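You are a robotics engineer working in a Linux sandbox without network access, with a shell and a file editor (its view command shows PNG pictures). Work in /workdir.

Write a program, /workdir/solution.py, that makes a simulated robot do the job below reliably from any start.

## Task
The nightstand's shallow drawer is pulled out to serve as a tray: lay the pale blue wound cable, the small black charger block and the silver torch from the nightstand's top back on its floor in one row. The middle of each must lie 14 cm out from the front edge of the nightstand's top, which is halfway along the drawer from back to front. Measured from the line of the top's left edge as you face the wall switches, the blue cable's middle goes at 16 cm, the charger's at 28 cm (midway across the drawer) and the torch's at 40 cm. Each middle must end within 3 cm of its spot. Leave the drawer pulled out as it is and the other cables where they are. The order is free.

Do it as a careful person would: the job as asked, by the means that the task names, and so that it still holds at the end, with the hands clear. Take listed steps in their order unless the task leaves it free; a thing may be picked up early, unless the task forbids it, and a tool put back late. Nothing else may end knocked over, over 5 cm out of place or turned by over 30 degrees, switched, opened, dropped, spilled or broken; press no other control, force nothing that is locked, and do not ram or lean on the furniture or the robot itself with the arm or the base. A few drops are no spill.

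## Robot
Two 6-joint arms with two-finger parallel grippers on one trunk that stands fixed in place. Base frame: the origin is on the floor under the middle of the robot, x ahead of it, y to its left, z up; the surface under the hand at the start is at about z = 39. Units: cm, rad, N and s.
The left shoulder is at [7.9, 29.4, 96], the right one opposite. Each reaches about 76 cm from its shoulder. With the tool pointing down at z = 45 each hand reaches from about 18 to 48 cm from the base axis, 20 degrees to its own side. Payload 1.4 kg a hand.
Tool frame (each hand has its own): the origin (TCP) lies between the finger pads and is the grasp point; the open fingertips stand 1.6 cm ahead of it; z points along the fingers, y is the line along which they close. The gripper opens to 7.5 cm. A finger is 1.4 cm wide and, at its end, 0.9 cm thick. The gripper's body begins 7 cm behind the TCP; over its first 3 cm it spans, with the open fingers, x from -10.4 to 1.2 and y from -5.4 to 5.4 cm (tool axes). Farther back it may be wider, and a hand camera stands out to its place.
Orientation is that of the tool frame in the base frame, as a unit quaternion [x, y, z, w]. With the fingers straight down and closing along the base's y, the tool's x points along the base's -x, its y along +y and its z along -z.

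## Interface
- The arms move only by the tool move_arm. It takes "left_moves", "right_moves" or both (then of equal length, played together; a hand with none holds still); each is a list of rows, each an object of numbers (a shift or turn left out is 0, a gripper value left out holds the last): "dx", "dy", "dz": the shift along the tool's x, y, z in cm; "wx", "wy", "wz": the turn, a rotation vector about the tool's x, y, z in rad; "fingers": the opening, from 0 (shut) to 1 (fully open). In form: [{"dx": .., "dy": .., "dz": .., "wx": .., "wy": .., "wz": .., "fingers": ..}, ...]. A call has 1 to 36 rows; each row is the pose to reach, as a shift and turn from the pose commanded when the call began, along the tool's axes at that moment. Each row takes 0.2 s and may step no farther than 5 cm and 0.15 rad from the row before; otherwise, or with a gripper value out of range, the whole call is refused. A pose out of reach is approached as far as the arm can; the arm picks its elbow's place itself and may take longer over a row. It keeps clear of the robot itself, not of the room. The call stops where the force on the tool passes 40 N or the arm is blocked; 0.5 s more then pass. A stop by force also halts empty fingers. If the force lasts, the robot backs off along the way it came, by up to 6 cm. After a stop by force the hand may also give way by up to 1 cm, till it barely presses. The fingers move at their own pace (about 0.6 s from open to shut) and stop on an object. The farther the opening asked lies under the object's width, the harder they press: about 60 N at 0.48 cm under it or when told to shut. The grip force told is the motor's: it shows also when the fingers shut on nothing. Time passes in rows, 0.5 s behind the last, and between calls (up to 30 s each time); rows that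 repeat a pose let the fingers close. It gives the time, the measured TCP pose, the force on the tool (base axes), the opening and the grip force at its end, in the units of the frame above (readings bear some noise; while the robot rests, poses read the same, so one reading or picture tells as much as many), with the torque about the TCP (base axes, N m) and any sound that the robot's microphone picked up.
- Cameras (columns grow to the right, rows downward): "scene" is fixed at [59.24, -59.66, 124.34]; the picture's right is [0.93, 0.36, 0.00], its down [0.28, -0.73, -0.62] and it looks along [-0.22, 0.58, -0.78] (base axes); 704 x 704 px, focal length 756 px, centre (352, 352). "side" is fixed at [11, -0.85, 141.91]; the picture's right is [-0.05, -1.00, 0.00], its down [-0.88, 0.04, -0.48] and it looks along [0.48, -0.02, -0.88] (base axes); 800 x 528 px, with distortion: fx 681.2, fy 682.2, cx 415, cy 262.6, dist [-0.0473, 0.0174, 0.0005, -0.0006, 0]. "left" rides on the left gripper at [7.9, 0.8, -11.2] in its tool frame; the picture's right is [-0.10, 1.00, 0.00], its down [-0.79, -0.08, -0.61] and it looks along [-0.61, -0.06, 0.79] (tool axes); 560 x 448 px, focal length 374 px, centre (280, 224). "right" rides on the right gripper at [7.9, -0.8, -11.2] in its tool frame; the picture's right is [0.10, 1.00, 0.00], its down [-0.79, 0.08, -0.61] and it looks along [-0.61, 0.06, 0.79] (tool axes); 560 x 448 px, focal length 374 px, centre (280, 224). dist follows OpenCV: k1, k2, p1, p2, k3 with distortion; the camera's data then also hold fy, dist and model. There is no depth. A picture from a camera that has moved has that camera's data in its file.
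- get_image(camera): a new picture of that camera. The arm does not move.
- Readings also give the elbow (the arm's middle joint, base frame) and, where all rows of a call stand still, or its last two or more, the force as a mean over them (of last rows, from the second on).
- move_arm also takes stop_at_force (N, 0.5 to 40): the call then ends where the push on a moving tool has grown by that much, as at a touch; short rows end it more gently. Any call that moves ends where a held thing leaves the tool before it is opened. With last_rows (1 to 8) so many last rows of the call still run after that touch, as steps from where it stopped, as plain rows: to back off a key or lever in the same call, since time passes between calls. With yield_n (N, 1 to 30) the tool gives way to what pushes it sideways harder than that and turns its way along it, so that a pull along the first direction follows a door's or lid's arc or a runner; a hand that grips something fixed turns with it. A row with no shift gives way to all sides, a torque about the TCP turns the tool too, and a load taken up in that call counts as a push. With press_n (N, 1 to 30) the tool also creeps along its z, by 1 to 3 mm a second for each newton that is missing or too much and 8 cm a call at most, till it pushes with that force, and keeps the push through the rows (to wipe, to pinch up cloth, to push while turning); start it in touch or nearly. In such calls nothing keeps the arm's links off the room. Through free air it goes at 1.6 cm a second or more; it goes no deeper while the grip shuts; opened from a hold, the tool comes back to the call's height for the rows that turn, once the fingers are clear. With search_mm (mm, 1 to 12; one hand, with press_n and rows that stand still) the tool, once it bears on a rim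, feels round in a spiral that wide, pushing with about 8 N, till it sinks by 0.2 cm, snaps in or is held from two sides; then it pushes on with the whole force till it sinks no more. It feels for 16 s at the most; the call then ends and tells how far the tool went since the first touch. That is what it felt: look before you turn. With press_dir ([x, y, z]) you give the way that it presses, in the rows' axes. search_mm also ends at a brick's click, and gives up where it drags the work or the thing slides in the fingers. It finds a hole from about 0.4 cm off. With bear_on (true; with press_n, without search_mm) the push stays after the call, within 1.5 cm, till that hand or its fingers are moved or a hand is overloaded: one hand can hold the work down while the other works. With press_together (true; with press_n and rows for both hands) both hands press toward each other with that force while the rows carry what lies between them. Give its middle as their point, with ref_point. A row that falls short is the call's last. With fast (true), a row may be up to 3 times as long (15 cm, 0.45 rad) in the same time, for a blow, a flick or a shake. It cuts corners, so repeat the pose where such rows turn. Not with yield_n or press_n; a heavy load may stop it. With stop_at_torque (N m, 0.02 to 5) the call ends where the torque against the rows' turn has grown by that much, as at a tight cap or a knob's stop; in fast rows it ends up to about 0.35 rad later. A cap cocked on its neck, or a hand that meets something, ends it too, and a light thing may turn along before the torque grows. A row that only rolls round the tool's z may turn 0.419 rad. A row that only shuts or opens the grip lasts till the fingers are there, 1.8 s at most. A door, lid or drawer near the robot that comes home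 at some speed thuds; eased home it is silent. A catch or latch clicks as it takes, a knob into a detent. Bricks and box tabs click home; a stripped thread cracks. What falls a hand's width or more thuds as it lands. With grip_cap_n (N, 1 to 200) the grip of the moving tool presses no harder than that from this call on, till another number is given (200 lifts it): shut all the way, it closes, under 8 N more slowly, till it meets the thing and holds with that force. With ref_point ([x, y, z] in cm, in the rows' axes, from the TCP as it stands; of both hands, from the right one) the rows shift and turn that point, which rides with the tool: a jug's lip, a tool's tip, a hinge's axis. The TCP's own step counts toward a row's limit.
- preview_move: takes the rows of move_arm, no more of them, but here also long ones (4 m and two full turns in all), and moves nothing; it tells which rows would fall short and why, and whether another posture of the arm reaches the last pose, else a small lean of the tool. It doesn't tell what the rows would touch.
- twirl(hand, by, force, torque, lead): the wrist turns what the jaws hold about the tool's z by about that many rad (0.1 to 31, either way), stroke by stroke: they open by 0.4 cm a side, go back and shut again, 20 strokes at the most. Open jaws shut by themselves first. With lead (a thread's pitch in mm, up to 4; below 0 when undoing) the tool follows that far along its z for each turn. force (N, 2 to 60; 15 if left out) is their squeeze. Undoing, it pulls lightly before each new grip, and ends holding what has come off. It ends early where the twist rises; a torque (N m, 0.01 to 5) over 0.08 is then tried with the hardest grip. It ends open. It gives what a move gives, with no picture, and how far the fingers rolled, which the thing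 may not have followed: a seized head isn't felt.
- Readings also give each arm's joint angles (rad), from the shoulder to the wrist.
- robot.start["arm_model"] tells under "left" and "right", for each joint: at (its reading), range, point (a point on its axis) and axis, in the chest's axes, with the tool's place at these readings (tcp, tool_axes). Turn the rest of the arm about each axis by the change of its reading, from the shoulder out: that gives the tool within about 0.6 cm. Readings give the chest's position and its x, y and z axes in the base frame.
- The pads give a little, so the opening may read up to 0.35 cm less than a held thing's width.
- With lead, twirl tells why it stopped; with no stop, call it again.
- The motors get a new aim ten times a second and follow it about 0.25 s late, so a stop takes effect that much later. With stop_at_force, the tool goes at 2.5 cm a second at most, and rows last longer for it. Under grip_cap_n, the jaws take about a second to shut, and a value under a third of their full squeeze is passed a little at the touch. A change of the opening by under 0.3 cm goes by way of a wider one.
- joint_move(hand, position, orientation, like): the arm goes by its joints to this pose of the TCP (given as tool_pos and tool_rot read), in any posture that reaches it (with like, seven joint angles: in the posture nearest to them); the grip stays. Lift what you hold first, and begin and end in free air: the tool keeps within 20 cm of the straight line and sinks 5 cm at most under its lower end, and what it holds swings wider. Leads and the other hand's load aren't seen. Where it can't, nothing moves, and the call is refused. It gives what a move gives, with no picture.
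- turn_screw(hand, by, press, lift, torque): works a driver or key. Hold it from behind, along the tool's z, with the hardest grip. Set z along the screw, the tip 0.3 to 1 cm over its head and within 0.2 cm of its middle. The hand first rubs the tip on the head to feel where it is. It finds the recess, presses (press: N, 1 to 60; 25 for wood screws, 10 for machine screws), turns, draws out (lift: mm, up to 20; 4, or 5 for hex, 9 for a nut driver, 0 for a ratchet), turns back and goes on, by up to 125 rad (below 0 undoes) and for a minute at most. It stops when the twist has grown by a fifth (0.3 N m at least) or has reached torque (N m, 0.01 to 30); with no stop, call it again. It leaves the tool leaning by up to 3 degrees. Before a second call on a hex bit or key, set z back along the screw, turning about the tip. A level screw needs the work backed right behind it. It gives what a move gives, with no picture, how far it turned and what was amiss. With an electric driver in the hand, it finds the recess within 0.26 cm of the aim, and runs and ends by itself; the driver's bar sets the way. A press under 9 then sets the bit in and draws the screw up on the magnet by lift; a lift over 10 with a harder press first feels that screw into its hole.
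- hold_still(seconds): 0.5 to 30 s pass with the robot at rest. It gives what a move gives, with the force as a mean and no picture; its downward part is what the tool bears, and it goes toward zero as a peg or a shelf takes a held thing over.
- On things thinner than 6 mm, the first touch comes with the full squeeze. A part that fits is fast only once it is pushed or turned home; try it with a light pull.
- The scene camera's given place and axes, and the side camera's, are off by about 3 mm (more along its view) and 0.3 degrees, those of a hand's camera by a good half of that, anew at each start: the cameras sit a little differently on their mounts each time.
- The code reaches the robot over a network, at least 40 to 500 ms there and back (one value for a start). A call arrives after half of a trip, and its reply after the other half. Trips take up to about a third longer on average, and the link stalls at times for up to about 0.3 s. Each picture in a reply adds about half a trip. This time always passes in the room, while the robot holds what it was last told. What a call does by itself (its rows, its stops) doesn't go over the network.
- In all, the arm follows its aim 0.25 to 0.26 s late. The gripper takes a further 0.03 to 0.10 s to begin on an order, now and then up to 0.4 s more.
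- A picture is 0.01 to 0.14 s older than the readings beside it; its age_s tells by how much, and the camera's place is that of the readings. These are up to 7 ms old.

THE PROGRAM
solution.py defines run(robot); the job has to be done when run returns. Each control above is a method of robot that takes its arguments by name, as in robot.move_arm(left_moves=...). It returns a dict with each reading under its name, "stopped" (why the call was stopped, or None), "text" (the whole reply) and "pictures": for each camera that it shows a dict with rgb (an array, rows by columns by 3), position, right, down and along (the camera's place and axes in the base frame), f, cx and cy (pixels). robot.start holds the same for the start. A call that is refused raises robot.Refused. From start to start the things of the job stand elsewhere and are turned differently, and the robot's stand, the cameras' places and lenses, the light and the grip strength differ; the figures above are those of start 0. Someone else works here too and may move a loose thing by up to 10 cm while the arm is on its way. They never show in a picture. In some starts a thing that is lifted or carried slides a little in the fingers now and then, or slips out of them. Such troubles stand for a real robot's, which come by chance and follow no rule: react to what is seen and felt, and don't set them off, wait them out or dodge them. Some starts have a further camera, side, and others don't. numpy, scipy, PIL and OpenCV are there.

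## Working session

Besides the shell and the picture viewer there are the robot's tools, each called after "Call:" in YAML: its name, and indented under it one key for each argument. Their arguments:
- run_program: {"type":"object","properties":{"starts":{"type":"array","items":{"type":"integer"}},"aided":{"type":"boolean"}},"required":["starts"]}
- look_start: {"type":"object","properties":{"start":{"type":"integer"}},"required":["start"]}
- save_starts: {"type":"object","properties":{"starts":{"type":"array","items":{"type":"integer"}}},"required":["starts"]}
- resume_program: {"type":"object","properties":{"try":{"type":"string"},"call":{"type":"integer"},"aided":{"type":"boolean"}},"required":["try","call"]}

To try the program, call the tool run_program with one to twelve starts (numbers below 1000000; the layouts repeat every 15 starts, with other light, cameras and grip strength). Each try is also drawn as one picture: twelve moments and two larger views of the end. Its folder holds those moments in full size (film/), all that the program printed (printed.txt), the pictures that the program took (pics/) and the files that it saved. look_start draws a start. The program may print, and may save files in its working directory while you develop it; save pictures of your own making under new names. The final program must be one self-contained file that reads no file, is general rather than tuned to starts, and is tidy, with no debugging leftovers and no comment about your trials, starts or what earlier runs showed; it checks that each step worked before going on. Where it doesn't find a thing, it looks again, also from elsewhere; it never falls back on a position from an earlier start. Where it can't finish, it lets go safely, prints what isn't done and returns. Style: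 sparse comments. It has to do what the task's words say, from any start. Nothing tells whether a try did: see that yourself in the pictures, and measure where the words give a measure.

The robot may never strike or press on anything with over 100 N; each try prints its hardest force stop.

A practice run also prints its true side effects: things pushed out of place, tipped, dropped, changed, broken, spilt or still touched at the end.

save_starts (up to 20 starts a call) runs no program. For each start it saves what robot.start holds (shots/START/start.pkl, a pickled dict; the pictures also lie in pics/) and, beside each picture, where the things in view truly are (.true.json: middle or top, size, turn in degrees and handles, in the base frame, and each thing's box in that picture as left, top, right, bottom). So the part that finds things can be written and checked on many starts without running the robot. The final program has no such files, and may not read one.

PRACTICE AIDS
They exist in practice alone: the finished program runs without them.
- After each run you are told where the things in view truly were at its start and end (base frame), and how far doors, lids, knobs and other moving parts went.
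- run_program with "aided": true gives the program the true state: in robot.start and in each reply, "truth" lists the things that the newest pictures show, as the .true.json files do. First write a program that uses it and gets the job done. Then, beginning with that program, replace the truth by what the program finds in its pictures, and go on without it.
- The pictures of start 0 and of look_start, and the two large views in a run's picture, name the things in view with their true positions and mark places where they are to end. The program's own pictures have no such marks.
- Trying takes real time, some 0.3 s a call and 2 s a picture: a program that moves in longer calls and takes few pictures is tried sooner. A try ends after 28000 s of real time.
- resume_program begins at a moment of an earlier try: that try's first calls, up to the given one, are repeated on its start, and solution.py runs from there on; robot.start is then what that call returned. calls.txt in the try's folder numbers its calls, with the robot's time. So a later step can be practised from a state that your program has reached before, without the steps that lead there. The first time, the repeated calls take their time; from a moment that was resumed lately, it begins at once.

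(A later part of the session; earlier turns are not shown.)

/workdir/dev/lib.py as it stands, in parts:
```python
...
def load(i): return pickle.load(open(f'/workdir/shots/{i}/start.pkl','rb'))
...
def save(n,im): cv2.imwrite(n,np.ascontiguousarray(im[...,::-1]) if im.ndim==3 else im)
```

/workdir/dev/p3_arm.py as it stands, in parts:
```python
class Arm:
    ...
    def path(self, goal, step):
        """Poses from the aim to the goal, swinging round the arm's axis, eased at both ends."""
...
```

```bash
cd /workdir; grep -v step runs/004_start14/printed.txt | cut -c1-220; echo; grep -v step runs/004_start3/printed.txt | cut -c1-220
```

```text
torch at [67.7, -22.6, 54.2] 0.0 0 off 26.88
  plan right [ 65.2  -22.6   53.93   0.    40.     0.  ] 6.6 [45.08 -9.61 40.93 40.   40.    0.  ]
   hover [ 65.14 -22.64  60.32  -0.05  39.99   0.14] aim-read [ 0.06  0.04 -0.39] gap 7.48 None | [67.7, -22.6, 54.2] 0.0 0
   down 0.30437756422905693 [ 65.49 -22.62  54.23  -0.14  40.49   0.05] aim-read [-0.57 -0.01 -0.77] gap 6.61 None | [67.7, -22.6, 54.2] 0.0 0
   shut [ 65.44 -22.69  54.11  -0.04  40.86  -0.23] aim-read [-0.52  0.06 -0.65] gap 2.92 None | [67.7, -23.0, 54.2] -2.0 0
   lift [ 63.18 -23.    57.33   0.45  36.83  -1.  ] aim-read [1.74 0.37 2.17] gap 2.92 None | [67.7, -23.0, 54.2] -2.0 0
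   carry [ 43.6  -10.58  59.05  38.84  36.19   0.73] aim-read [1.48 0.97 1.62] gap 2.92 None | [45.3, -9.8, 59.0] 37.0 5
   set 0.33437756422905807 [45.76 -9.1  41.26 39.98 39.44 -0.31] aim-read [0.09 0.25 0.36] gap 2.91 None | [47.6, -8.4, 41.3] 37.0 2
   open [45.48 -9.07 41.2  39.78 39.49  0.27] aim-read [0.37 0.22 0.42] gap 6.61 None | [47.6, -8.4, 41.2] 37.0 0
torch at [47.6, -8.4, 41.2] 37.0 0 off 5.84
  plan right [45.6  -9.9  41.46 37.   15.   -7.  ] 6.6 [ 42.   -13.13  41.46  47.    15.    -7.  ]
   hover [46.09 -9.71 47.87 36.58 15.63 -6.65] aim-read [-0.49 -0.19 -0.41] gap 7.47 None | [47.6, -8.4, 41.2] 37.0 0
   down -0.22954520437573223 [45.72 -9.79 41.23 37.09 15.36 -6.76] aim-read [-0.47 -0.35 -0.5 ] gap 6.59 None | [47.6, -8.4, 41.2] 37.0 0
   shut [45.74 -9.75 41.07 36.96 15.43 -6.89] aim-read [-0.49 -0.39 -0.59] gap 2.92 None | [48.0, -8.9, 41.2] 34.0 2
   lift [ 43.88 -10.97  43.98  36.81  12.85  -6.6 ] aim-read [1.37 0.83 1.09] gap 2.93 None | [48.0, -8.9, 41.2] 34.0 2
   carry [ 40.1  -13.76  44.19  46.84  12.45  -6.29] aim-read [1.9  0.63 0.88] gap 2.93 None | [41.8, -12.5, 44.2] 44.0 4
   set -0.12234003729708576 [ 42.75 -12.84  41.09  46.98  15.52  -7.41] aim-read [-0.25 -0.16  0.02] gap 2.93 None | [44.6, -11.6, 41.2] 43.0 2
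   open [ 42.76 -13.24  41.3   47.2   14.84  -7.77] aim-read [-0.26  0.24  0.06] gap 6.58 None | [44.5, -11.6, 41.2] 44.0 0
torch at [44.5, -11.6, 41.2] 44.0 0 off 1.55
  plan right [ 42.7  -13.34  41.4   44.     5.    -7.  ] 6.6 [ 40.72 -13.02  41.4   24.     5.    -7.  ]
   hover [ 43.03 -12.96  47.63  43.79   5.71  -6.75] aim-read [-0.33 -0.38 -0.23] gap 7.48 None | [44.5, -11.6, 41.2] 44.0 0
   down -0.28294325591823366 [ 42.83 -13.26  41.12  43.7    5.73  -7.  ] aim-read [-0.36 -0.4  -0.32] gap 6.58 None | [44.5, -11.6, 41.2] 44.0 0
   shut [ 42.74 -13.38  40.96  44.24   5.27  -6.85] aim-read [-0.27 -0.28 -0.41] gap 2.9 None | [44.8, -11.9, 41.2] 41.0 2
   lift [ 41.3  -14.11  44.1   44.24   3.74  -6.35] aim-read [1.17 0.45 0.86] gap 2.89 None | [44.8, -11.9, 41.2] 41.0 2
   carry [ 39.33 -13.72  44.1   24.     3.32  -6.45] aim-read [1.39 0.7  0.86] gap 2.89 None | [42.1, -13.2, 44.2] 21.0 3
   set -0.15799150902195436 [ 41.01 -12.83  40.99  24.     5.13  -6.25] aim-read [ 0.12 -0.11  0.13] gap 2.89 None | [43.8, -12.3, 41.2] 21.0 2
   open [ 41.07 -13.33  41.18  24.29   4.85  -7.5 ] aim-read [0.06 0.39 0.19] gap 6.55 None | [43.7, -12.3, 41.2] 21.0 0
torch at [43.7, -12.3, 41.2] 21.0 0 off 0.76
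cable at [60.5, 15.8, 52.9] -83.0 10 off 17.91
  plan left [ 61.48  16.02  54.94 -73.    25.    14.  ] 7.2 [ 44.44  12.68  41.94 -43.    25.    14.  ]
   hover [ 61.3   16.31  61.4  -72.49  24.85  13.89] aim-read [ 0.18 -0.29 -0.46] gap 7.5 None | [60.5, 15.8, 52.9] -83.0 10
   down 0.33049806059289466 [ 61.63  15.89  55.27 -72.94  24.95  14.39] aim-read [-0.49  0.01 -0.68] gap 7.2 None | [60.5, 15.8, 52.9] -83.0 10
   shut [ 62.55  15.68  55.78 -73.85  26.12  16.15] aim-read [-1.41  0.22 -1.65] gap 0.02 None | [62.4, 15.7, 52.9] -88.0 10
   lift [ 60.63  16.1   58.72 -72.73  24.5   13.14] aim-read [ 0.51 -0.2   0.78] gap 0.02 None | [62.4, 15.7, 52.9] -88.0 10
   carry [ 43.98  12.96  58.99 -43.03  23.96  13.83] aim-read [ 0.46 -0.28  0.51] gap 0.02 None | [61.4, 16.0, 52.9] -89.0 10
   set -0.08906497395015123 [ 44.58  12.69  41.39 -42.97  24.88  14.2 ] aim-read [-0.5   0.27 -0.54] gap 0.02 None | [61.4, 16.0, 52.9] -89.0 10
   open [ 46.49  14.75  42.64 -43.47  24.91  20.65] aim-read [-2.41 -1.79 -1.33] gap 7.12 None | [61.4, 16.0, 52.9] -89.0 10
cable at [61.4, 16.0, 52.9] -89.0 10 off 18.83
  plan left [ 62.4   16.12  55.36  91.     0.   -21.  ] 7.2 [ 43.29  11.04  42.36  11.     0.   -21.  ]
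   hover [ 62.82  16.25  61.95  90.86  -0.25 -21.44] aim-read [-0.42 -0.13 -0.59] gap 7.48 None | [61.4, 16.0, 52.9] -89.0 10
   down 0.4836155446506325 [ 62.74  16.06  55.84  90.8   -0.15 -21.51] aim-read [-0.58  0.01 -0.62] gap 7.15 None | [61.4, 16.0, 52.9] -89.0 10
   shut [ 63.23  15.85  55.72  91.13  -0.56 -22.5 ] aim-read [-1.07  0.22 -1.26] gap 0.0 None | [63.3, 15.7, 52.9] -151.0 10
   lift [ 61.51  16.21  58.59  91.08   0.06 -19.95] aim-read [ 0.65 -0.14  0.91] gap 0.0 None | [63.3, 15.7, 52.9] -151.0 10
   carry [ 43.12  11.29  58.96  11.73  -0.25 -20.47] aim-read [ 0.17 -0.25  0.54] gap 0.0 None | [62.8, 15.8, 52.9] -150.0 10
   set 0.03618823869575749 [ 41.96  11.45  41.64  11.28  -0.86 -20.3 ] aim-read [ 0.88 -0.39  0.27] gap 0.0 None | [62.8, 15.8, 52.9] -150.0 10
   open [ 42.03  11.23  42.35  11.17  -0.78 -20.87] aim-read [ 0.81 -0.17  0.31] gap 7.23 None | [62.8, 15.8, 52.9] -150.0 10
cable at [62.8, 15.8, 52.9] -150.0 10 off 20.16
  plan left [63.39 14.98 54.34 20.   40.   -7.  ] 7.2 [43.92 11.59 41.34 50.   40.   -7.  ]
   hover [63.39 15.18 60.75 19.85 39.73 -7.11] aim-read [-0.   -0.2  -0.41] gap 7.52 None | [62.8, 15.8, 52.9] -150.0 10
   down 0.3534055309537578 [63.67 14.93 54.69 19.94 40.85 -7.  ] aim-read [-0.64  0.11 -0.6 ] gap 7.2 None | [62.8, 15.8, 52.9] -150.0 10
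   shut [63.76 15.15 54.66 20.44 41.33 -7.16] aim-read [-0.73 -0.11 -0.76] gap 2.6 None | [63.1, 16.6, 52.9] -159.0 7
   lift [62.28 15.4  58.26 18.93 38.75 -5.24] aim-read [ 0.75 -0.36  1.24] gap 2.6 None | [63.1, 16.6, 52.9] -159.0 7
   carry [43.49 11.82 58.79 49.15 39.26 -6.1 ] aim-read [ 0.43 -0.23  0.71] gap 2.6 None | [43.0, 13.8, 57.5] -130.0 6
   set 0.09945593088811222 [44.49 11.3  41.24 51.14 40.04 -9.38] aim-read [-0.88  0.66 -0.38] gap 2.59 None | [44.1, 13.4, 40.0] -130.0 8
   open [43.98 11.64 41.14 50.8  40.02 -8.16] aim-read [-0.37  0.32 -0.08] gap 7.25 None | [44.1, 13.5, 39.9] -130.0 10
cable at [44.1, 13.5, 39.9] -130.0 10 off 1.86
  plan left [44.93 12.93 40.99 50.   20.    0.  ] 7.2 [43.59 11.18 40.99 30.   20.    0.  ]
   hover [45.33 12.72 47.53 50.35 20.   -0.76] aim-read [-0.4   0.21 -0.54] gap 7.25 None | [44.1, 13.5, 39.9] -130.0 10
   down 0.22707770641457614 [45.16 12.93 41.22 49.77 20.   -0.4 ] aim-read [-0.52  0.38 -0.47] gap 7.24 None | [44.1, 13.5, 39.9] -130.0 10
   shut [45.22 12.99 41.3  50.23 19.91 -0.69] aim-read [-0.58  0.32 -0.55] gap 2.85 None | [43.8, 13.9, 40.0] -123.0 1
   lift [43.8  13.63 44.8  49.52 19.5   1.04] aim-read [ 0.84 -0.32  0.5 ] gap 2.85 None | [43.8, 13.9, 40.0] -123.0 1
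   carry [43.05 11.68 44.75 30.48 19.55  0.77] aim-read [ 0.54 -0.5   0.55] gap 2.85 None | [41.7, 13.3, 43.3] -142.0 2
   set 0.4570777064145801 [44.16 10.86 41.45 30.94 21.13 -1.44] aim-read [-1.14  0.39 -0.49] gap 2.85 None | [42.9, 12.6, 40.0] -143.0 2
   open [43.65 11.11 41.38 30.35 20.42 -0.41] aim-read [-0.63  0.14 -0.42] gap 7.17 None | [42.9, 12.7, 39.9] -143.0 10
charger at [61.7, 7.0, 53.1] -90.0 90 off 19.97
  plan left [60.9   7.   54.32  0.   40.   -7.  ] 6.8 [ 42.49   0.61  41.32 -50.    40.    -7.  ]
   hover [60.9   6.98 60.77  0.01 39.96 -7.08] aim-read [ 0.    0.02 -0.45] gap 7.47 None | [61.7, 7.0, 53.1] -90.0 90
   down 0.5720769976141753 [61.1   6.93 54.89  0.31 40.56 -7.45] aim-read [-0.53  0.21 -0.69] gap 6.76 None | [61.7, 7.0, 53.1] -90.0 90
   shut [61.12  7.   54.84  0.18 40.93 -7.04] aim-read [-0.55  0.14 -0.84] gap 3.49 None | [62.0, 7.9, 53.2] -97.0 90
   lift [59.81  7.53 58.26 -0.7  38.86 -5.95] aim-read [ 0.76 -0.39  1.24] gap 3.49 None | [62.0, 7.9, 53.2] -97.0 90
   carry [ 41.98   1.29  58.51 -48.89  38.54  -7.3 ] aim-read [ 0.51 -0.68  0.99] gap 3.49 None | [42.9, 2.0, 56.6] -146.0 87
   set 0.8781273975485249 [ 43.05   0.28  42.   -50.34  41.92  -5.85] aim-read [-0.82  0.49 -0.46] gap 3.49 None | [44.1, 1.0, 40.2] -147.0 90
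   open [ 42.54  -0.11  42.14 -50.48  41.76  -7.65] aim-read [-0.31  0.88 -0.4 ] gap 6.86 None | [44.2, 0.9, 40.1] -147.0 90
charger at [44.2, 0.9, 40.1] -147.0 90 off 1.5
  plan left [ 43.76   1.57  40.99 -57.    30.     0.  ] 6.8 [ 42.45   0.59  40.99 -47.    30.     0.  ]
   hover [ 44.07   1.41  47.45 -56.85  30.54   0.59] aim-read [-0.31  0.16 -0.46] gap 7.5 None | [44.2, 0.9, 40.1] -147.0 90
   down 0.6543593539448977 [ 43.86   1.49  41.64 -57.03  30.35   0.26] aim-read [-0.55  0.38 -0.5 ] gap 6.81 None | [44.2, 0.9, 40.1] -147.0 90
   shut [ 43.86   1.38  41.64 -57.05  30.83   0.12] aim-read [-0.55  0.49 -0.5 ] gap 3.5 None | [45.3, 1.3, 40.2] -152.0 90
   lift [ 42.59   2.35  44.89 -56.73  29.15  -0.6 ] aim-read [ 0.72 -0.48  0.75] gap 3.5 None | [45.3, 1.3, 40.2] -152.0 90
   carry [ 41.99   1.16  44.88 -46.97  28.86  -0.47] aim-read [ 0.46 -0.57  0.76] gap 3.5 None | [43.8, 1.4, 43.2] -142.0 88
   set 0.7843593539449003 [ 42.89   0.22  41.77 -47.15  31.54  -0.04] aim-read [-0.72  0.49 -0.43] gap 3.5 None | [44.8, 0.5, 40.2] -142.0 91
   open [ 43.24   0.59  41.89 -47.22  31.55   1.16] aim-read [-1.07  0.12 -0.55] gap 6.76 None | [44.8, 0.5, 40.1] -142.0 90
charger at [44.7, 0.5, 40.1] -142.0 90 off 1.77
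  plan left [ 44.21   1.13  40.99 -52.    30.     0.  ] 6.8 [ 42.51   0.63  40.99 -52.    30.     0.  ]
   hover [ 44.64   0.85  47.62 -51.79  30.6    0.17] aim-read [-0.43  0.28 -0.63] gap 7.49 None | [44.7, 0.5, 40.1] -142.0 90
   down 0.7043593539448949 [ 44.41   0.96  41.69 -51.85  30.19  -0.03] aim-read [-0.49  0.45 -0.5 ] gap 6.79 None | [44.7, 0.5, 40.1] -142.0 90
   shut [ 44.37   0.87  41.66 -51.91  30.74  -0.39] aim-read [-0.45  0.54 -0.47] gap 3.51 None | [45.8, 1.1, 40.2] -145.0 90
   lift [ 43.2    1.78  44.9  -51.6   28.95  -0.82] aim-read [ 0.72 -0.37  0.76] gap 3.51 None | [45.8, 1.1, 40.2] -145.0 90
   carry [ 41.61   1.31  44.74 -51.87  28.48  -0.58] aim-read [ 0.9  -0.68  0.92] gap 3.51 None | [43.1, 1.7, 43.1] -145.0 88
   set 0.7843593539449003 [ 43.19   0.06  41.77 -52.25  31.67   0.28] aim-read [-0.81  0.72 -0.45] gap 3.51 None | [44.7, 0.4, 40.2] -145.0 91
   open [ 43.55   0.43  41.87 -52.13  31.89   1.15] aim-read [-1.17  0.35 -0.55] gap 6.79 None | [44.7, 0.4, 40.1] -145.0 90
charger at [44.7, 0.4, 40.1] -145.0 90 off 1.75
  plan left [ 44.24   1.06  41.46 -55.    25.     7.  ] 6.8 [ 42.54   0.66  41.46 -55.    25.     7.  ]
   hover [ 44.49   0.83  48.15 -54.64  25.74   7.29] aim-read [-0.25  0.23 -0.69] gap 7.52 None | [44.7, 0.4, 40.1] -145.0 90
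   down 2.809943646624994 [ 44.72   0.64  44.27 -55.01  26.4    7.34] aim-read [-0.66  0.67 -0.49] gap 6.78 None | [44.9, 0.2, 40.2] -145.0 90

torch at [69.7, -25.2, 54.2] 0.0 0 off 39.0
  plan right [ 67.2  -25.2   53.88   0.    45.     0.  ] 6.6 [35.08 -9.61 40.88 40.   45.    0.  ]
   hover [ 67.33 -25.33  60.43   0.09  45.03   0.09] aim-read [-0.13  0.13 -0.55] gap 7.52 None | [69.7, -25.2, 54.2] 0.0 0
   down 0.013654403270940918 [ 67.65 -25.08  53.89   0.11  46.77   0.33] aim-read [-0.79  0.06 -0.62] gap 6.63 None | [69.7, -25.2, 54.2] 0.0 0
   shut [ 67.61 -25.89  53.88  -1.14  46.67  -0.26] aim-read [-0.75  0.87 -0.61] gap 2.88 None | [69.9, -26.4, 54.2] -3.0 1
   lift [ 65.12 -25.49  57.24  -0.1   41.84  -0.7 ] aim-read [1.74 0.47 2.26] gap 2.88 None | [69.9, -26.4, 54.2] -3.0 1
   carry [ 34.28 -10.47  60.03  39.02  42.37   0.57] aim-read [0.8  0.86 0.73] gap 2.88 None | [36.3, -9.7, 60.1] 38.0 7
   set 0.7336544032709398 [35.35 -9.37 41.61 39.71 44.27  0.14] aim-read [0.29 0.34 0.31] gap 2.88 None | [37.5, -8.8, 41.7] 39.0 5
   open [35.38 -9.28 41.69 39.86 44.48 -0.13] aim-read [0.26 0.25 0.23] gap 6.6 None | [37.3, -8.9, 41.2] 39.0 0
torch at [37.3, -8.9, 41.2] 39.0 0 off 5.3
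  plan right [ 34.58 -11.1   41.4   39.     5.    -7.  ] 6.6 [ 30.64 -13.7   41.4   29.     5.    -7.  ]
   hover [ 34.77 -10.85  47.69  38.71   5.52  -6.44] aim-read [-0.19 -0.25 -0.29] gap 7.46 None | [37.3, -8.9, 41.2] 39.0 0
   down -0.20294325591822826 [ 34.73 -10.97  41.2   38.87   5.51  -6.81] aim-read [-0.43 -0.43 -0.27] gap 6.56 None | [37.3, -8.9, 41.2] 39.0 0
   shut [ 34.55 -11.07  41.19  39.06   5.03  -6.77] aim-read [-0.25 -0.33 -0.51] gap 2.85 None | [37.9, -9.7, 41.3] 38.0 3
   lift [ 33.32 -12.04  44.55  39.06   3.36  -6.67] aim-read [0.98 0.64 0.64] gap 2.85 None | [37.9, -9.7, 41.3] 38.0 3
   carry [ 29.46 -14.18  44.65  29.31   3.1   -6.74] aim-read [1.18 0.48 0.54] gap 2.85 None | [33.0, -13.2, 44.6] 28.0 3
   set -0.037991509021956915 [ 30.7  -13.69  41.11  28.9    4.18  -6.76] aim-read [ 0.27 -0.14 -0.04] gap 2.84 None | [34.3, -12.8, 41.2] 28.0 3
   open [ 30.81 -14.28  41.27  29.2    4.3   -7.64] aim-read [0.16 0.45 0.06] gap 6.6 None | [34.3, -12.7, 41.2] 28.0 0
torch at [34.3, -12.7, 41.2] 28.0 0 off 1.48
cable at [50.9, 16.3, 52.9] 28.0 10 off 18.41
  plan left [50.34 17.14 53.9  28.    5.    0.  ] 7.2 [32.93 13.   40.9  -2.    5.    0.  ]
   hover [50.43 17.21 60.33 28.05  4.81 -0.14] aim-read [-0.09 -0.07 -0.43] gap 7.49 None | [50.9, 16.3, 52.9] 28.0 10
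   down -0.18492053687015186 [50.38 17.05 53.72 27.95  5.01 -0.3 ] aim-read [-0.34 -0.05 -0.44] gap 7.2 None | [50.9, 16.3, 52.9] 28.0 10
   shut [50.49 16.92 53.66 28.08  5.26 -0.72] aim-read [-0.45  0.08 -0.38] gap 3.56 None | [50.6, 16.7, 52.9] 32.0 10
   lift [49.51 17.21 58.87 28.15  4.53  0.16] aim-read [ 0.53 -0.21  0.63] gap 3.56 None | [50.6, 16.7, 52.9] 32.0 10
   carry [32.63 13.22 59.09 -1.51  4.24  0.4 ] aim-read [ 0.3  -0.22  0.41] gap 3.56 None | [32.7, 13.3, 58.3] 3.0 12
   set -0.27492053687014817 [33.06 12.91 40.63 -1.83  5.05 -0.15] aim-read [-0.48  0.23 -0.32] gap 3.54 None | [33.3, 13.0, 39.9] 2.0 11
   open [33.11 14.54 40.92 -2.1   4.87  3.53] aim-read [-0.53 -1.4  -0.61] gap 7.18 None | [33.3, 13.3, 39.9] 7.0 10
cable at [33.3, 13.3, 39.9] 7.0 10 off 1.33
charger at [51.7, 7.0, 53.1] -90.0 90 off 19.97
  plan left [50.9   7.   53.98  0.   15.    0.  ] 6.8 [ 32.39   0.51  40.98 -40.    15.     0.  ]
   hover [50.75  6.98 60.44 -0.07 14.59 -0.34] aim-read [ 0.15  0.02 -0.46] gap 7.47 None | [51.7, 7.0, 53.1] -90.0 90
   down -0.13665465363426677 [51.1   6.88 53.84  0.05 15.06 -0.35] aim-read [-0.22  0.27 -0.46] gap 6.81 None | [51.7, 7.0, 53.1] -90.0 90
   shut [51.1   6.86 53.84  0.06 15.06 -0.47] aim-read [-0.22  0.29 -0.46] gap 3.46 None | [51.7, 7.1, 53.2] -90.0 90
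   lift [50.26  7.32 58.6  -0.13 13.89  0.13] aim-read [ 0.62 -0.17  0.9 ] gap 3.46 None | [51.7, 7.1, 53.2] -90.0 90
   carry [ 32.09   1.05  58.93 -39.71  13.84   0.23] aim-read [ 0.3  -0.54  0.57] gap 3.46 None | [32.8, 1.3, 57.7] -130.0 92
   set 0.47334534636573267 [ 32.5    0.33  41.45 -39.86  15.05  -0.04] aim-read [-0.39  0.3  -0.36] gap 3.46 None | [33.5, 0.6, 40.4] -131.0 93
   open [ 32.38   0.41  41.36 -39.87  15.26   0.04] aim-read [-0.27  0.22 -0.27] gap 6.77 None | [33.4, 0.7, 40.1] -131.0 90
charger at [33.4, 0.7, 40.1] -131.0 90 off 0.81
```

```bash
cd /workdir; cat > dev/mont.py <<'E'
import sys,pickle,numpy as np,cv2
sys.path.insert(0,'/workdir/dev'); import lib
def montage(ims,cols,w=None):
    if w: ims=[cv2.resize(i,(w,int(i.shape[0]*w/i.shape[1])),interpolation=cv2.INTER_AREA) for i in ims]
    H=max(i.shape[0] for i in ims); W=max(i.shape[1] for i in ims); rows=-(-len(ims)//cols)
    out=np.zeros((rows*H,cols*W,3),np.uint8)
    for k,i in enumerate(ims): out[k//cols*H:k//cols*H+i.shape[0],k%cols*W:k%cols*W+i.shape[1]]=i if i.ndim==3 else i[...,None]
    return out
E
python -c "
import sys; sys.path.insert(0,'dev')
from mont import *
ims=[];sv=[]
for s in (3,6,14):
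    L=pickle.load(open(f'runs/004_start{s}/log.pkl','rb'))
    ims+=[e['pic']['rgb'] for e in L if e['tag']=='hover'][:8]
    S=[e['pic']['rgb'] for e in L if e['tag']=='survey']; sv+=[S[-2],S[-1]]
lib.save('/tmp/a.png',montage(ims,5,400)); lib.save('/tmp/b.png',montage(sv[0::2]+sv[1::2],3,660))
"
```

```text
(no output)
```

View /tmp/a.png

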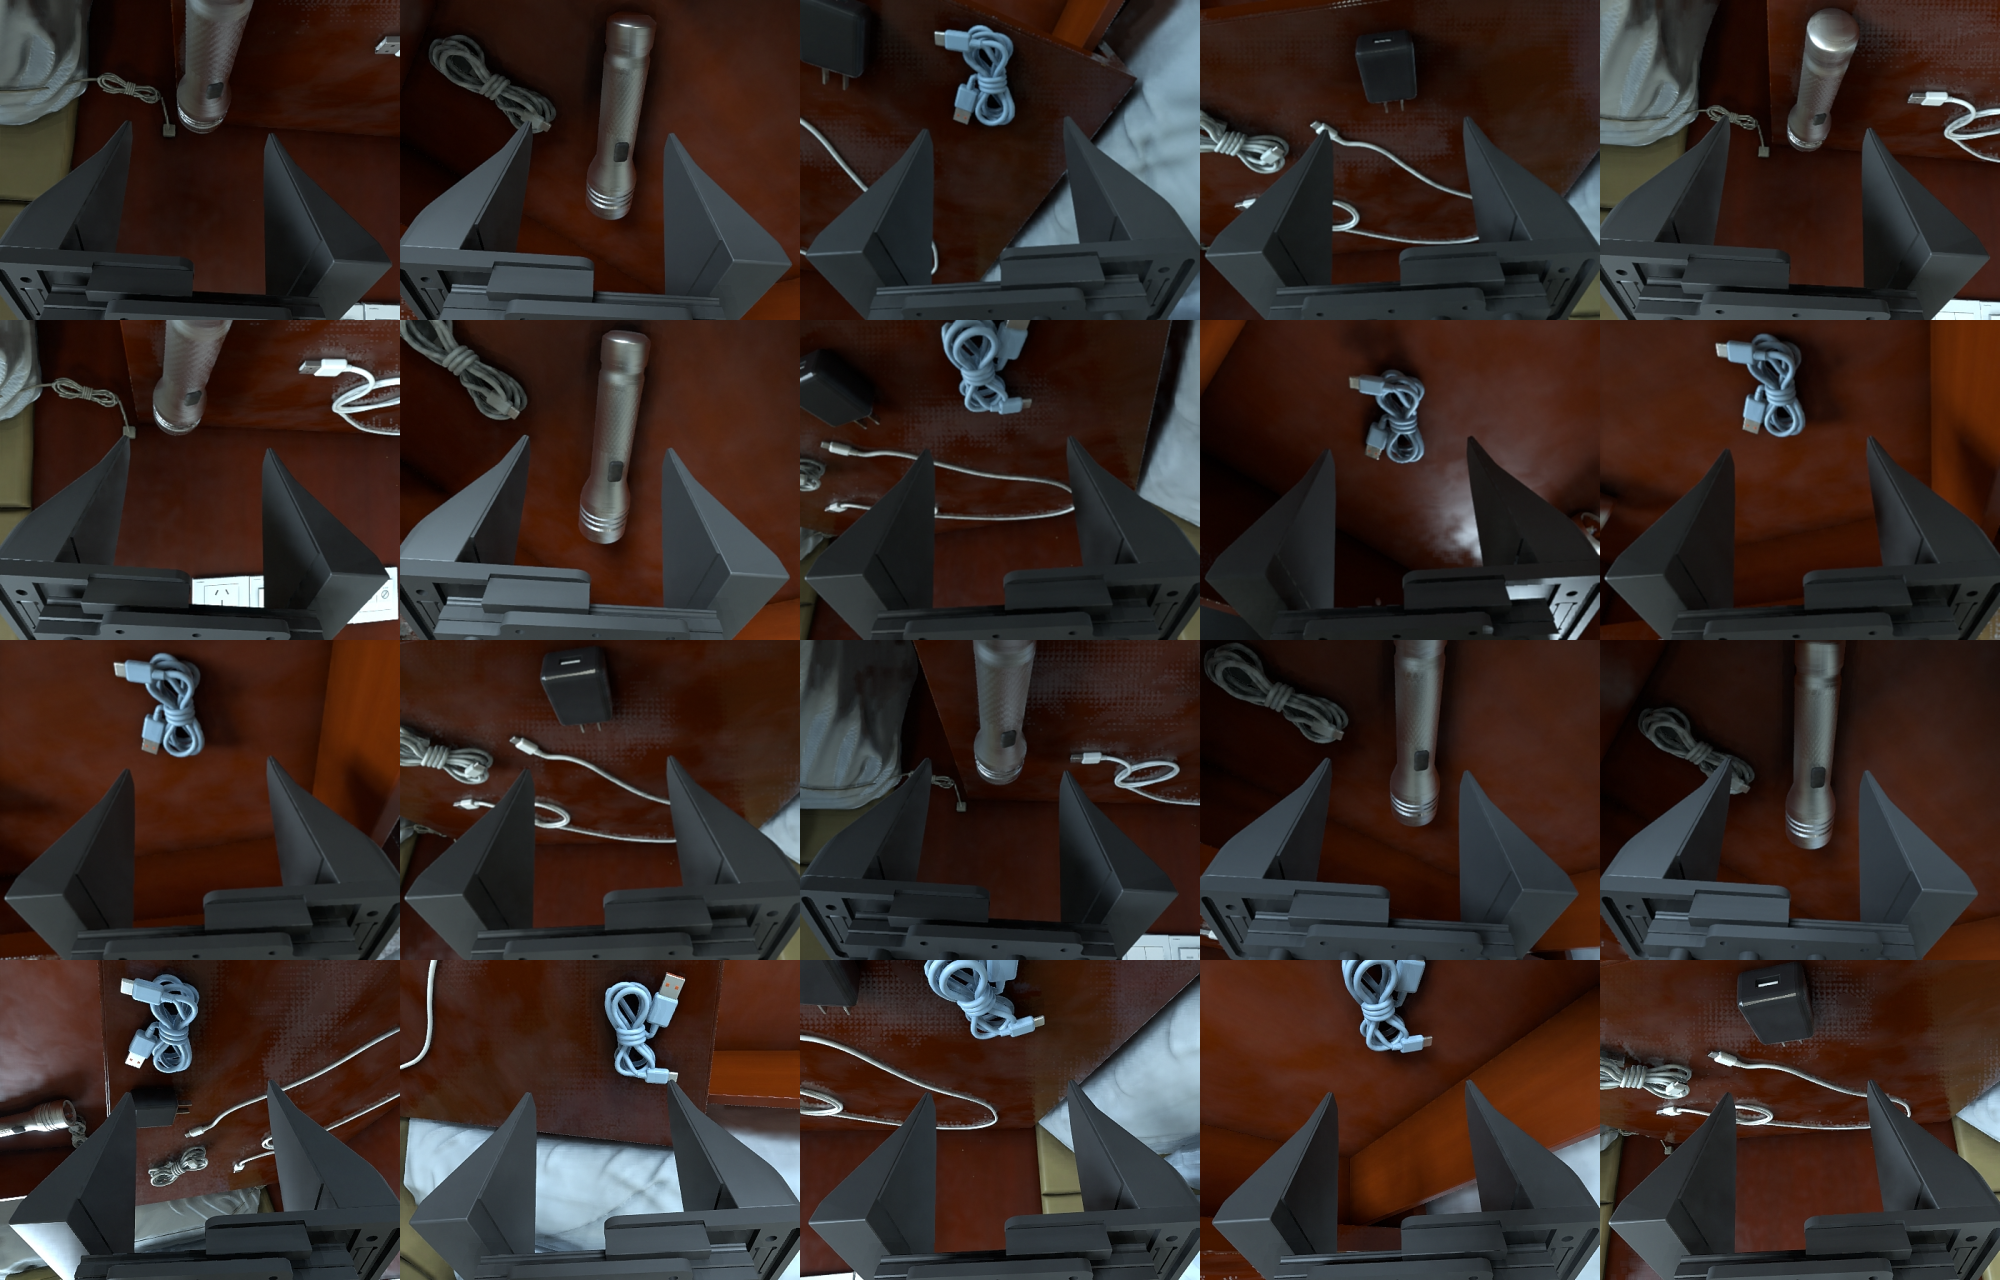

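View /tmp/b.png

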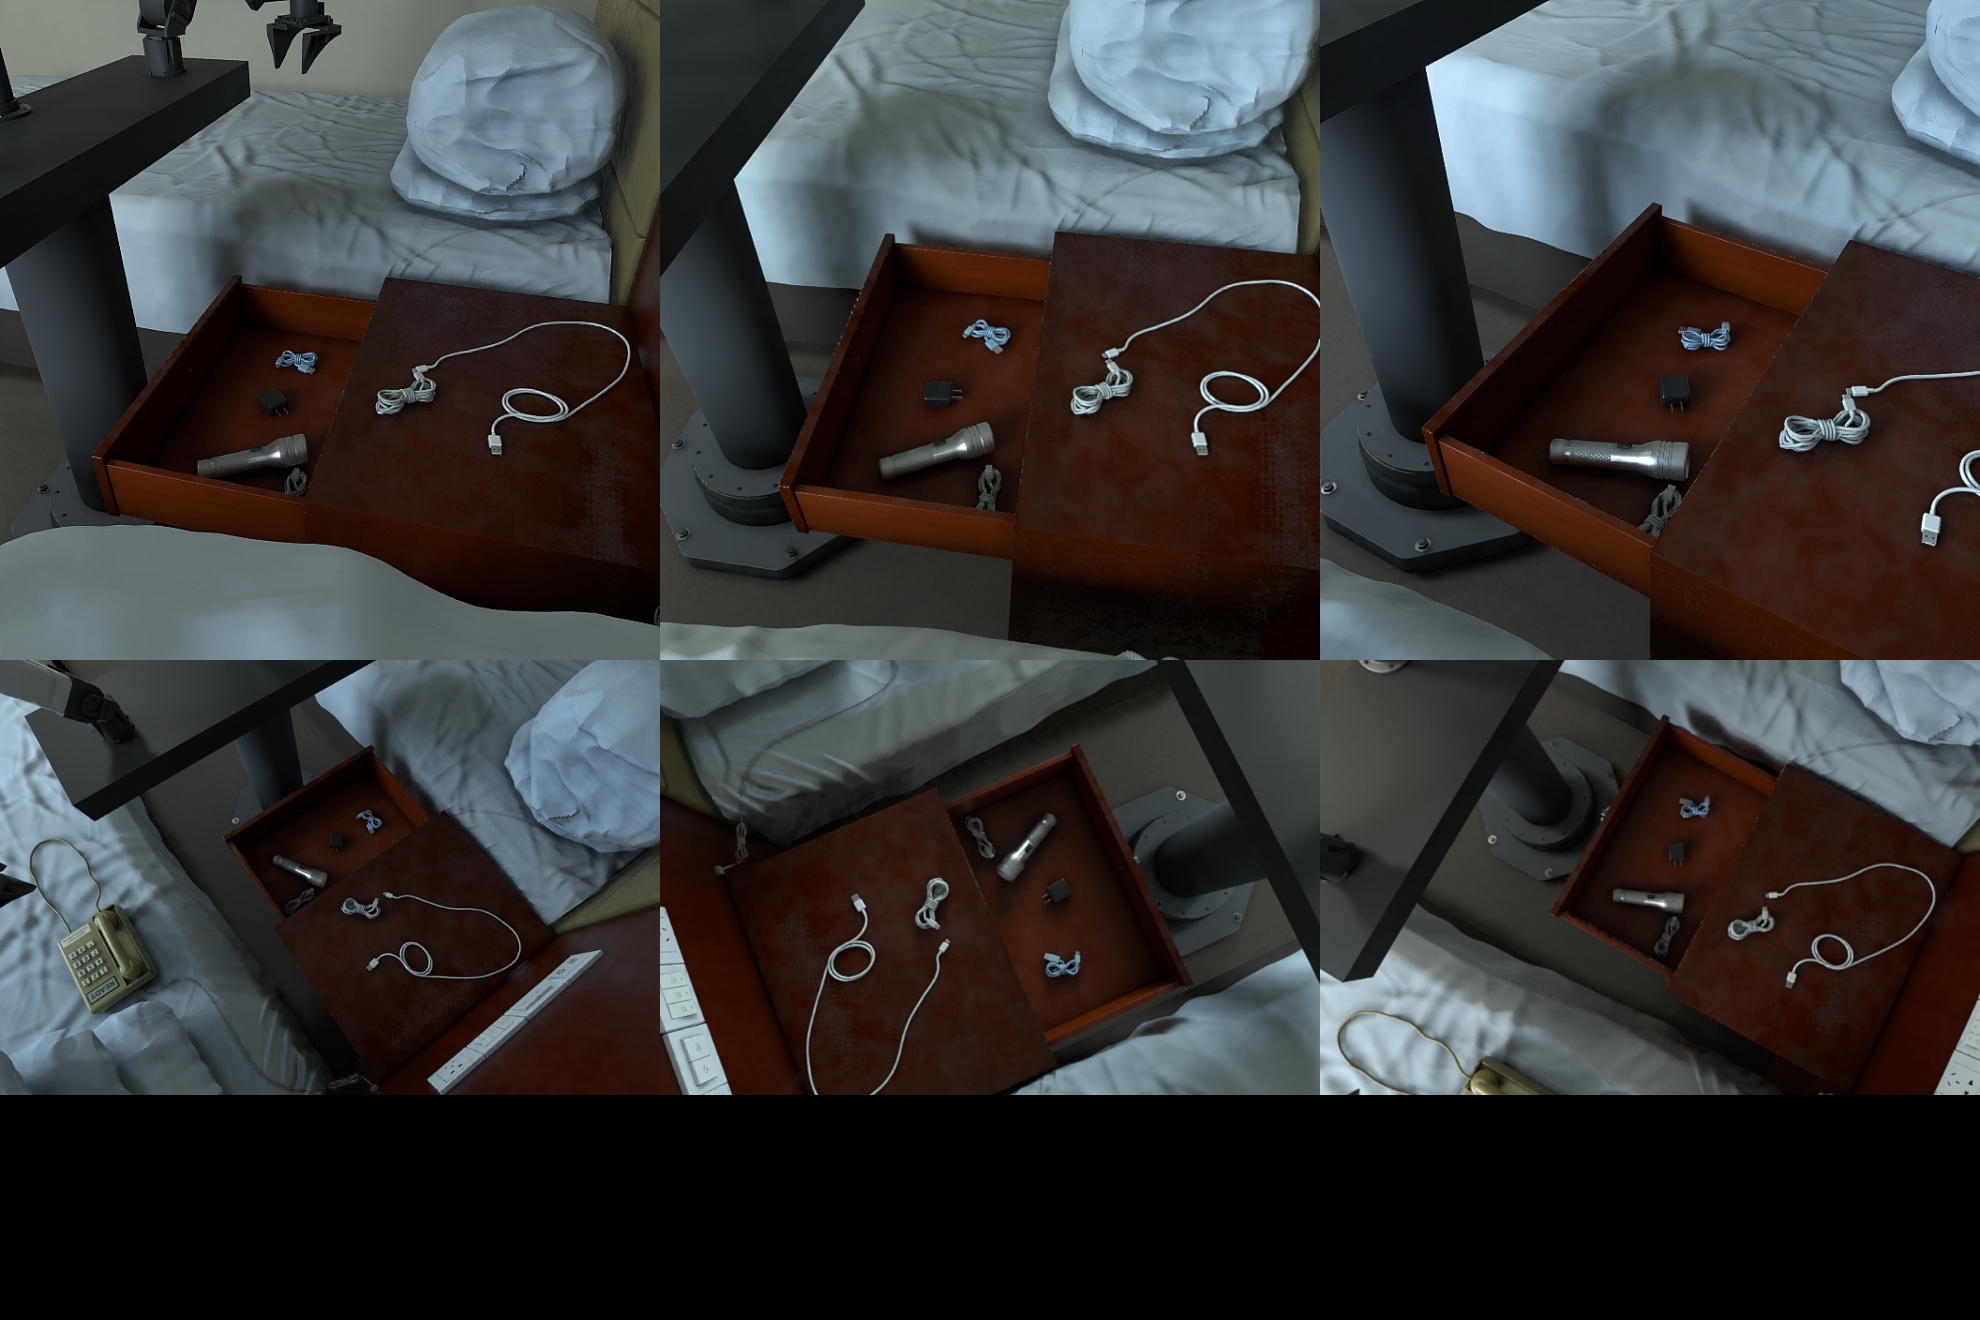

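Call:
save_starts:
  starts: [1000,1001,1002,1003,1004,1005,1006,1007,1008,1009,1010,1011,1012,1013,1014,1015,1016,1017,1018,1019]

```text
shots/1000: start.pkl, pics/000_scene.true.json, pics/000_right.true.json, pics/000_left.true.json, pics/000_side.true.json
shots/1001: start.pkl, pics/000_scene.true.json, pics/000_right.true.json, pics/000_left.true.json, pics/000_side.true.json
shots/1002: start.pkl, pics/000_scene.true.json, pics/000_right.true.json, pics/000_left.true.json, pics/000_side.true.json
shots/1003: start.pkl, pics/000_scene.true.json, pics/000_right.true.json, pics/000_left.true.json, pics/000_side.true.json
shots/1004: start.pkl, pics/000_scene.true.json, pics/000_right.true.json, pics/000_left.true.json, pics/000_side.true.json
shots/1005: start.pkl, pics/000_scene.true.json, pics/000_right.true.json, pics/000_left.true.json, pics/000_side.true.json
shots/1006: start.pkl, pics/000_scene.true.json, pics/000_right.true.json, pics/000_left.true.json, pics/000_side.true.json
shots/1007: start.pkl, pics/000_scene.true.json, pics/000_right.true.json, pics/000_left.true.json, pics/000_side.true.json
shots/1008: start.pkl, pics/000_scene.true.json, pics/000_right.true.json, pics/000_left.true.json, pics/000_side.true.json
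shots/1009: start.pkl, pics/000_scene.true.json, pics/000_right.true.json, pics/000_left.true.json, pics/000_side.true.json
shots/1010: start.pkl, pics/000_scene.true.json, pics/000_right.true.json, pics/000_left.true.json, pics/000_side.true.json
shots/1011: start.pkl, pics/000_scene.true.json, pics/000_right.true.json, pics/000_left.true.json, pics/000_side.true.json
shots/1012: start.pkl, pics/000_scene.true.json, pics/000_right.true.json, pics/000_left.true.json, pics/000_side.true.json
shots/1013: start.pkl, pics/000_scene.true.json, pics/000_right.true.json, pics/000_left.true.json, pics/000_side.true.json
shots/1014: start.pkl, pics/000_scene.true.json, pics/000_right.true.json, pics/000_left.true.json, pics/000_side.true.json
shots/1015: start.pkl, pics/000_scene.true.json, pics/000_right.true.json, pics/000_left.true.json, pics/000_side.true.json
shots/1016: start.pkl, pics/000_scene.true.json, pics/000_right.true.json, pics/000_left.true.json, pics/000_side.true.json
shots/1017: start.pkl, pics/000_scene.true.json, pics/000_right.true.json, pics/000_left.true.json, pics/000_side.true.json
shots/1018: start.pkl, pics/000_scene.true.json, pics/000_right.true.json, pics/000_left.true.json, pics/000_side.true.json
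shots/1019: start.pkl, pics/000_scene.true.json, pics/000_right.true.json, pics/000_left.true.json, pics/000_side.true.json
```

Call:
save_starts:
  starts: [731000,731001,731002,731003,731004,731005,731006,731007,731008,731009,731010,731011,731012,731013,731014,731015,731016,731017,731018,731019]

```text
shots/731000: start.pkl, pics/000_scene.true.json, pics/000_right.true.json, pics/000_left.true.json, pics/000_side.true.json
shots/731001: start.pkl, pics/000_scene.true.json, pics/000_right.true.json, pics/000_left.true.json, pics/000_side.true.json
shots/731002: start.pkl, pics/000_scene.true.json, pics/000_right.true.json, pics/000_left.true.json, pics/000_side.true.json
shots/731003: start.pkl, pics/000_scene.true.json, pics/000_right.true.json, pics/000_left.true.json, pics/000_side.true.json
shots/731004: start.pkl, pics/000_scene.true.json, pics/000_right.true.json, pics/000_left.true.json, pics/000_side.true.json
shots/731005: start.pkl, pics/000_scene.true.json, pics/000_right.true.json, pics/000_left.true.json, pics/000_side.true.json
shots/731006: start.pkl, pics/000_scene.true.json, pics/000_right.true.json, pics/000_left.true.json, pics/000_side.true.json
shots/731007: start.pkl, pics/000_scene.true.json, pics/000_right.true.json, pics/000_left.true.json, pics/000_side.true.json
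shots/731008: start.pkl, pics/000_scene.true.json, pics/000_right.true.json, pics/000_left.true.json, pics/000_side.true.json
shots/731009: start.pkl, pics/000_scene.true.json, pics/000_right.true.json, pics/000_left.true.json, pics/000_side.true.json
shots/731010: start.pkl, pics/000_scene.true.json, pics/000_right.true.json, pics/000_left.true.json, pics/000_side.true.json
shots/731011: start.pkl, pics/000_scene.true.json, pics/000_right.true.json, pics/000_left.true.json, pics/000_side.true.json
shots/731012: start.pkl, pics/000_scene.true.json, pics/000_right.true.json, pics/000_left.true.json, pics/000_side.true.json
shots/731013: start.pkl, pics/000_scene.true.json, pics/000_right.true.json, pics/000_left.true.json, pics/000_side.true.json
shots/731014: start.pkl, pics/000_scene.true.json, pics/000_right.true.json, pics/000_left.true.json, pics/000_side.true.json
shots/731015: start.pkl, pics/000_scene.true.json, pics/000_right.true.json, pics/000_left.true.json, pics/000_side.true.json
shots/731016: start.pkl, pics/000_scene.true.json, pics/000_right.true.json, pics/000_left.true.json, pics/000_side.true.json
shots/731017: start.pkl, pics/000_scene.true.json, pics/000_right.true.json, pics/000_left.true.json, pics/000_side.true.json
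shots/731018: start.pkl, pics/000_scene.true.json, pics/000_right.true.json, pics/000_left.true.json, pics/000_side.true.json
shots/731019: start.pkl, pics/000_scene.true.json, pics/000_right.true.json, pics/000_left.true.json, pics/000_side.true.json
```

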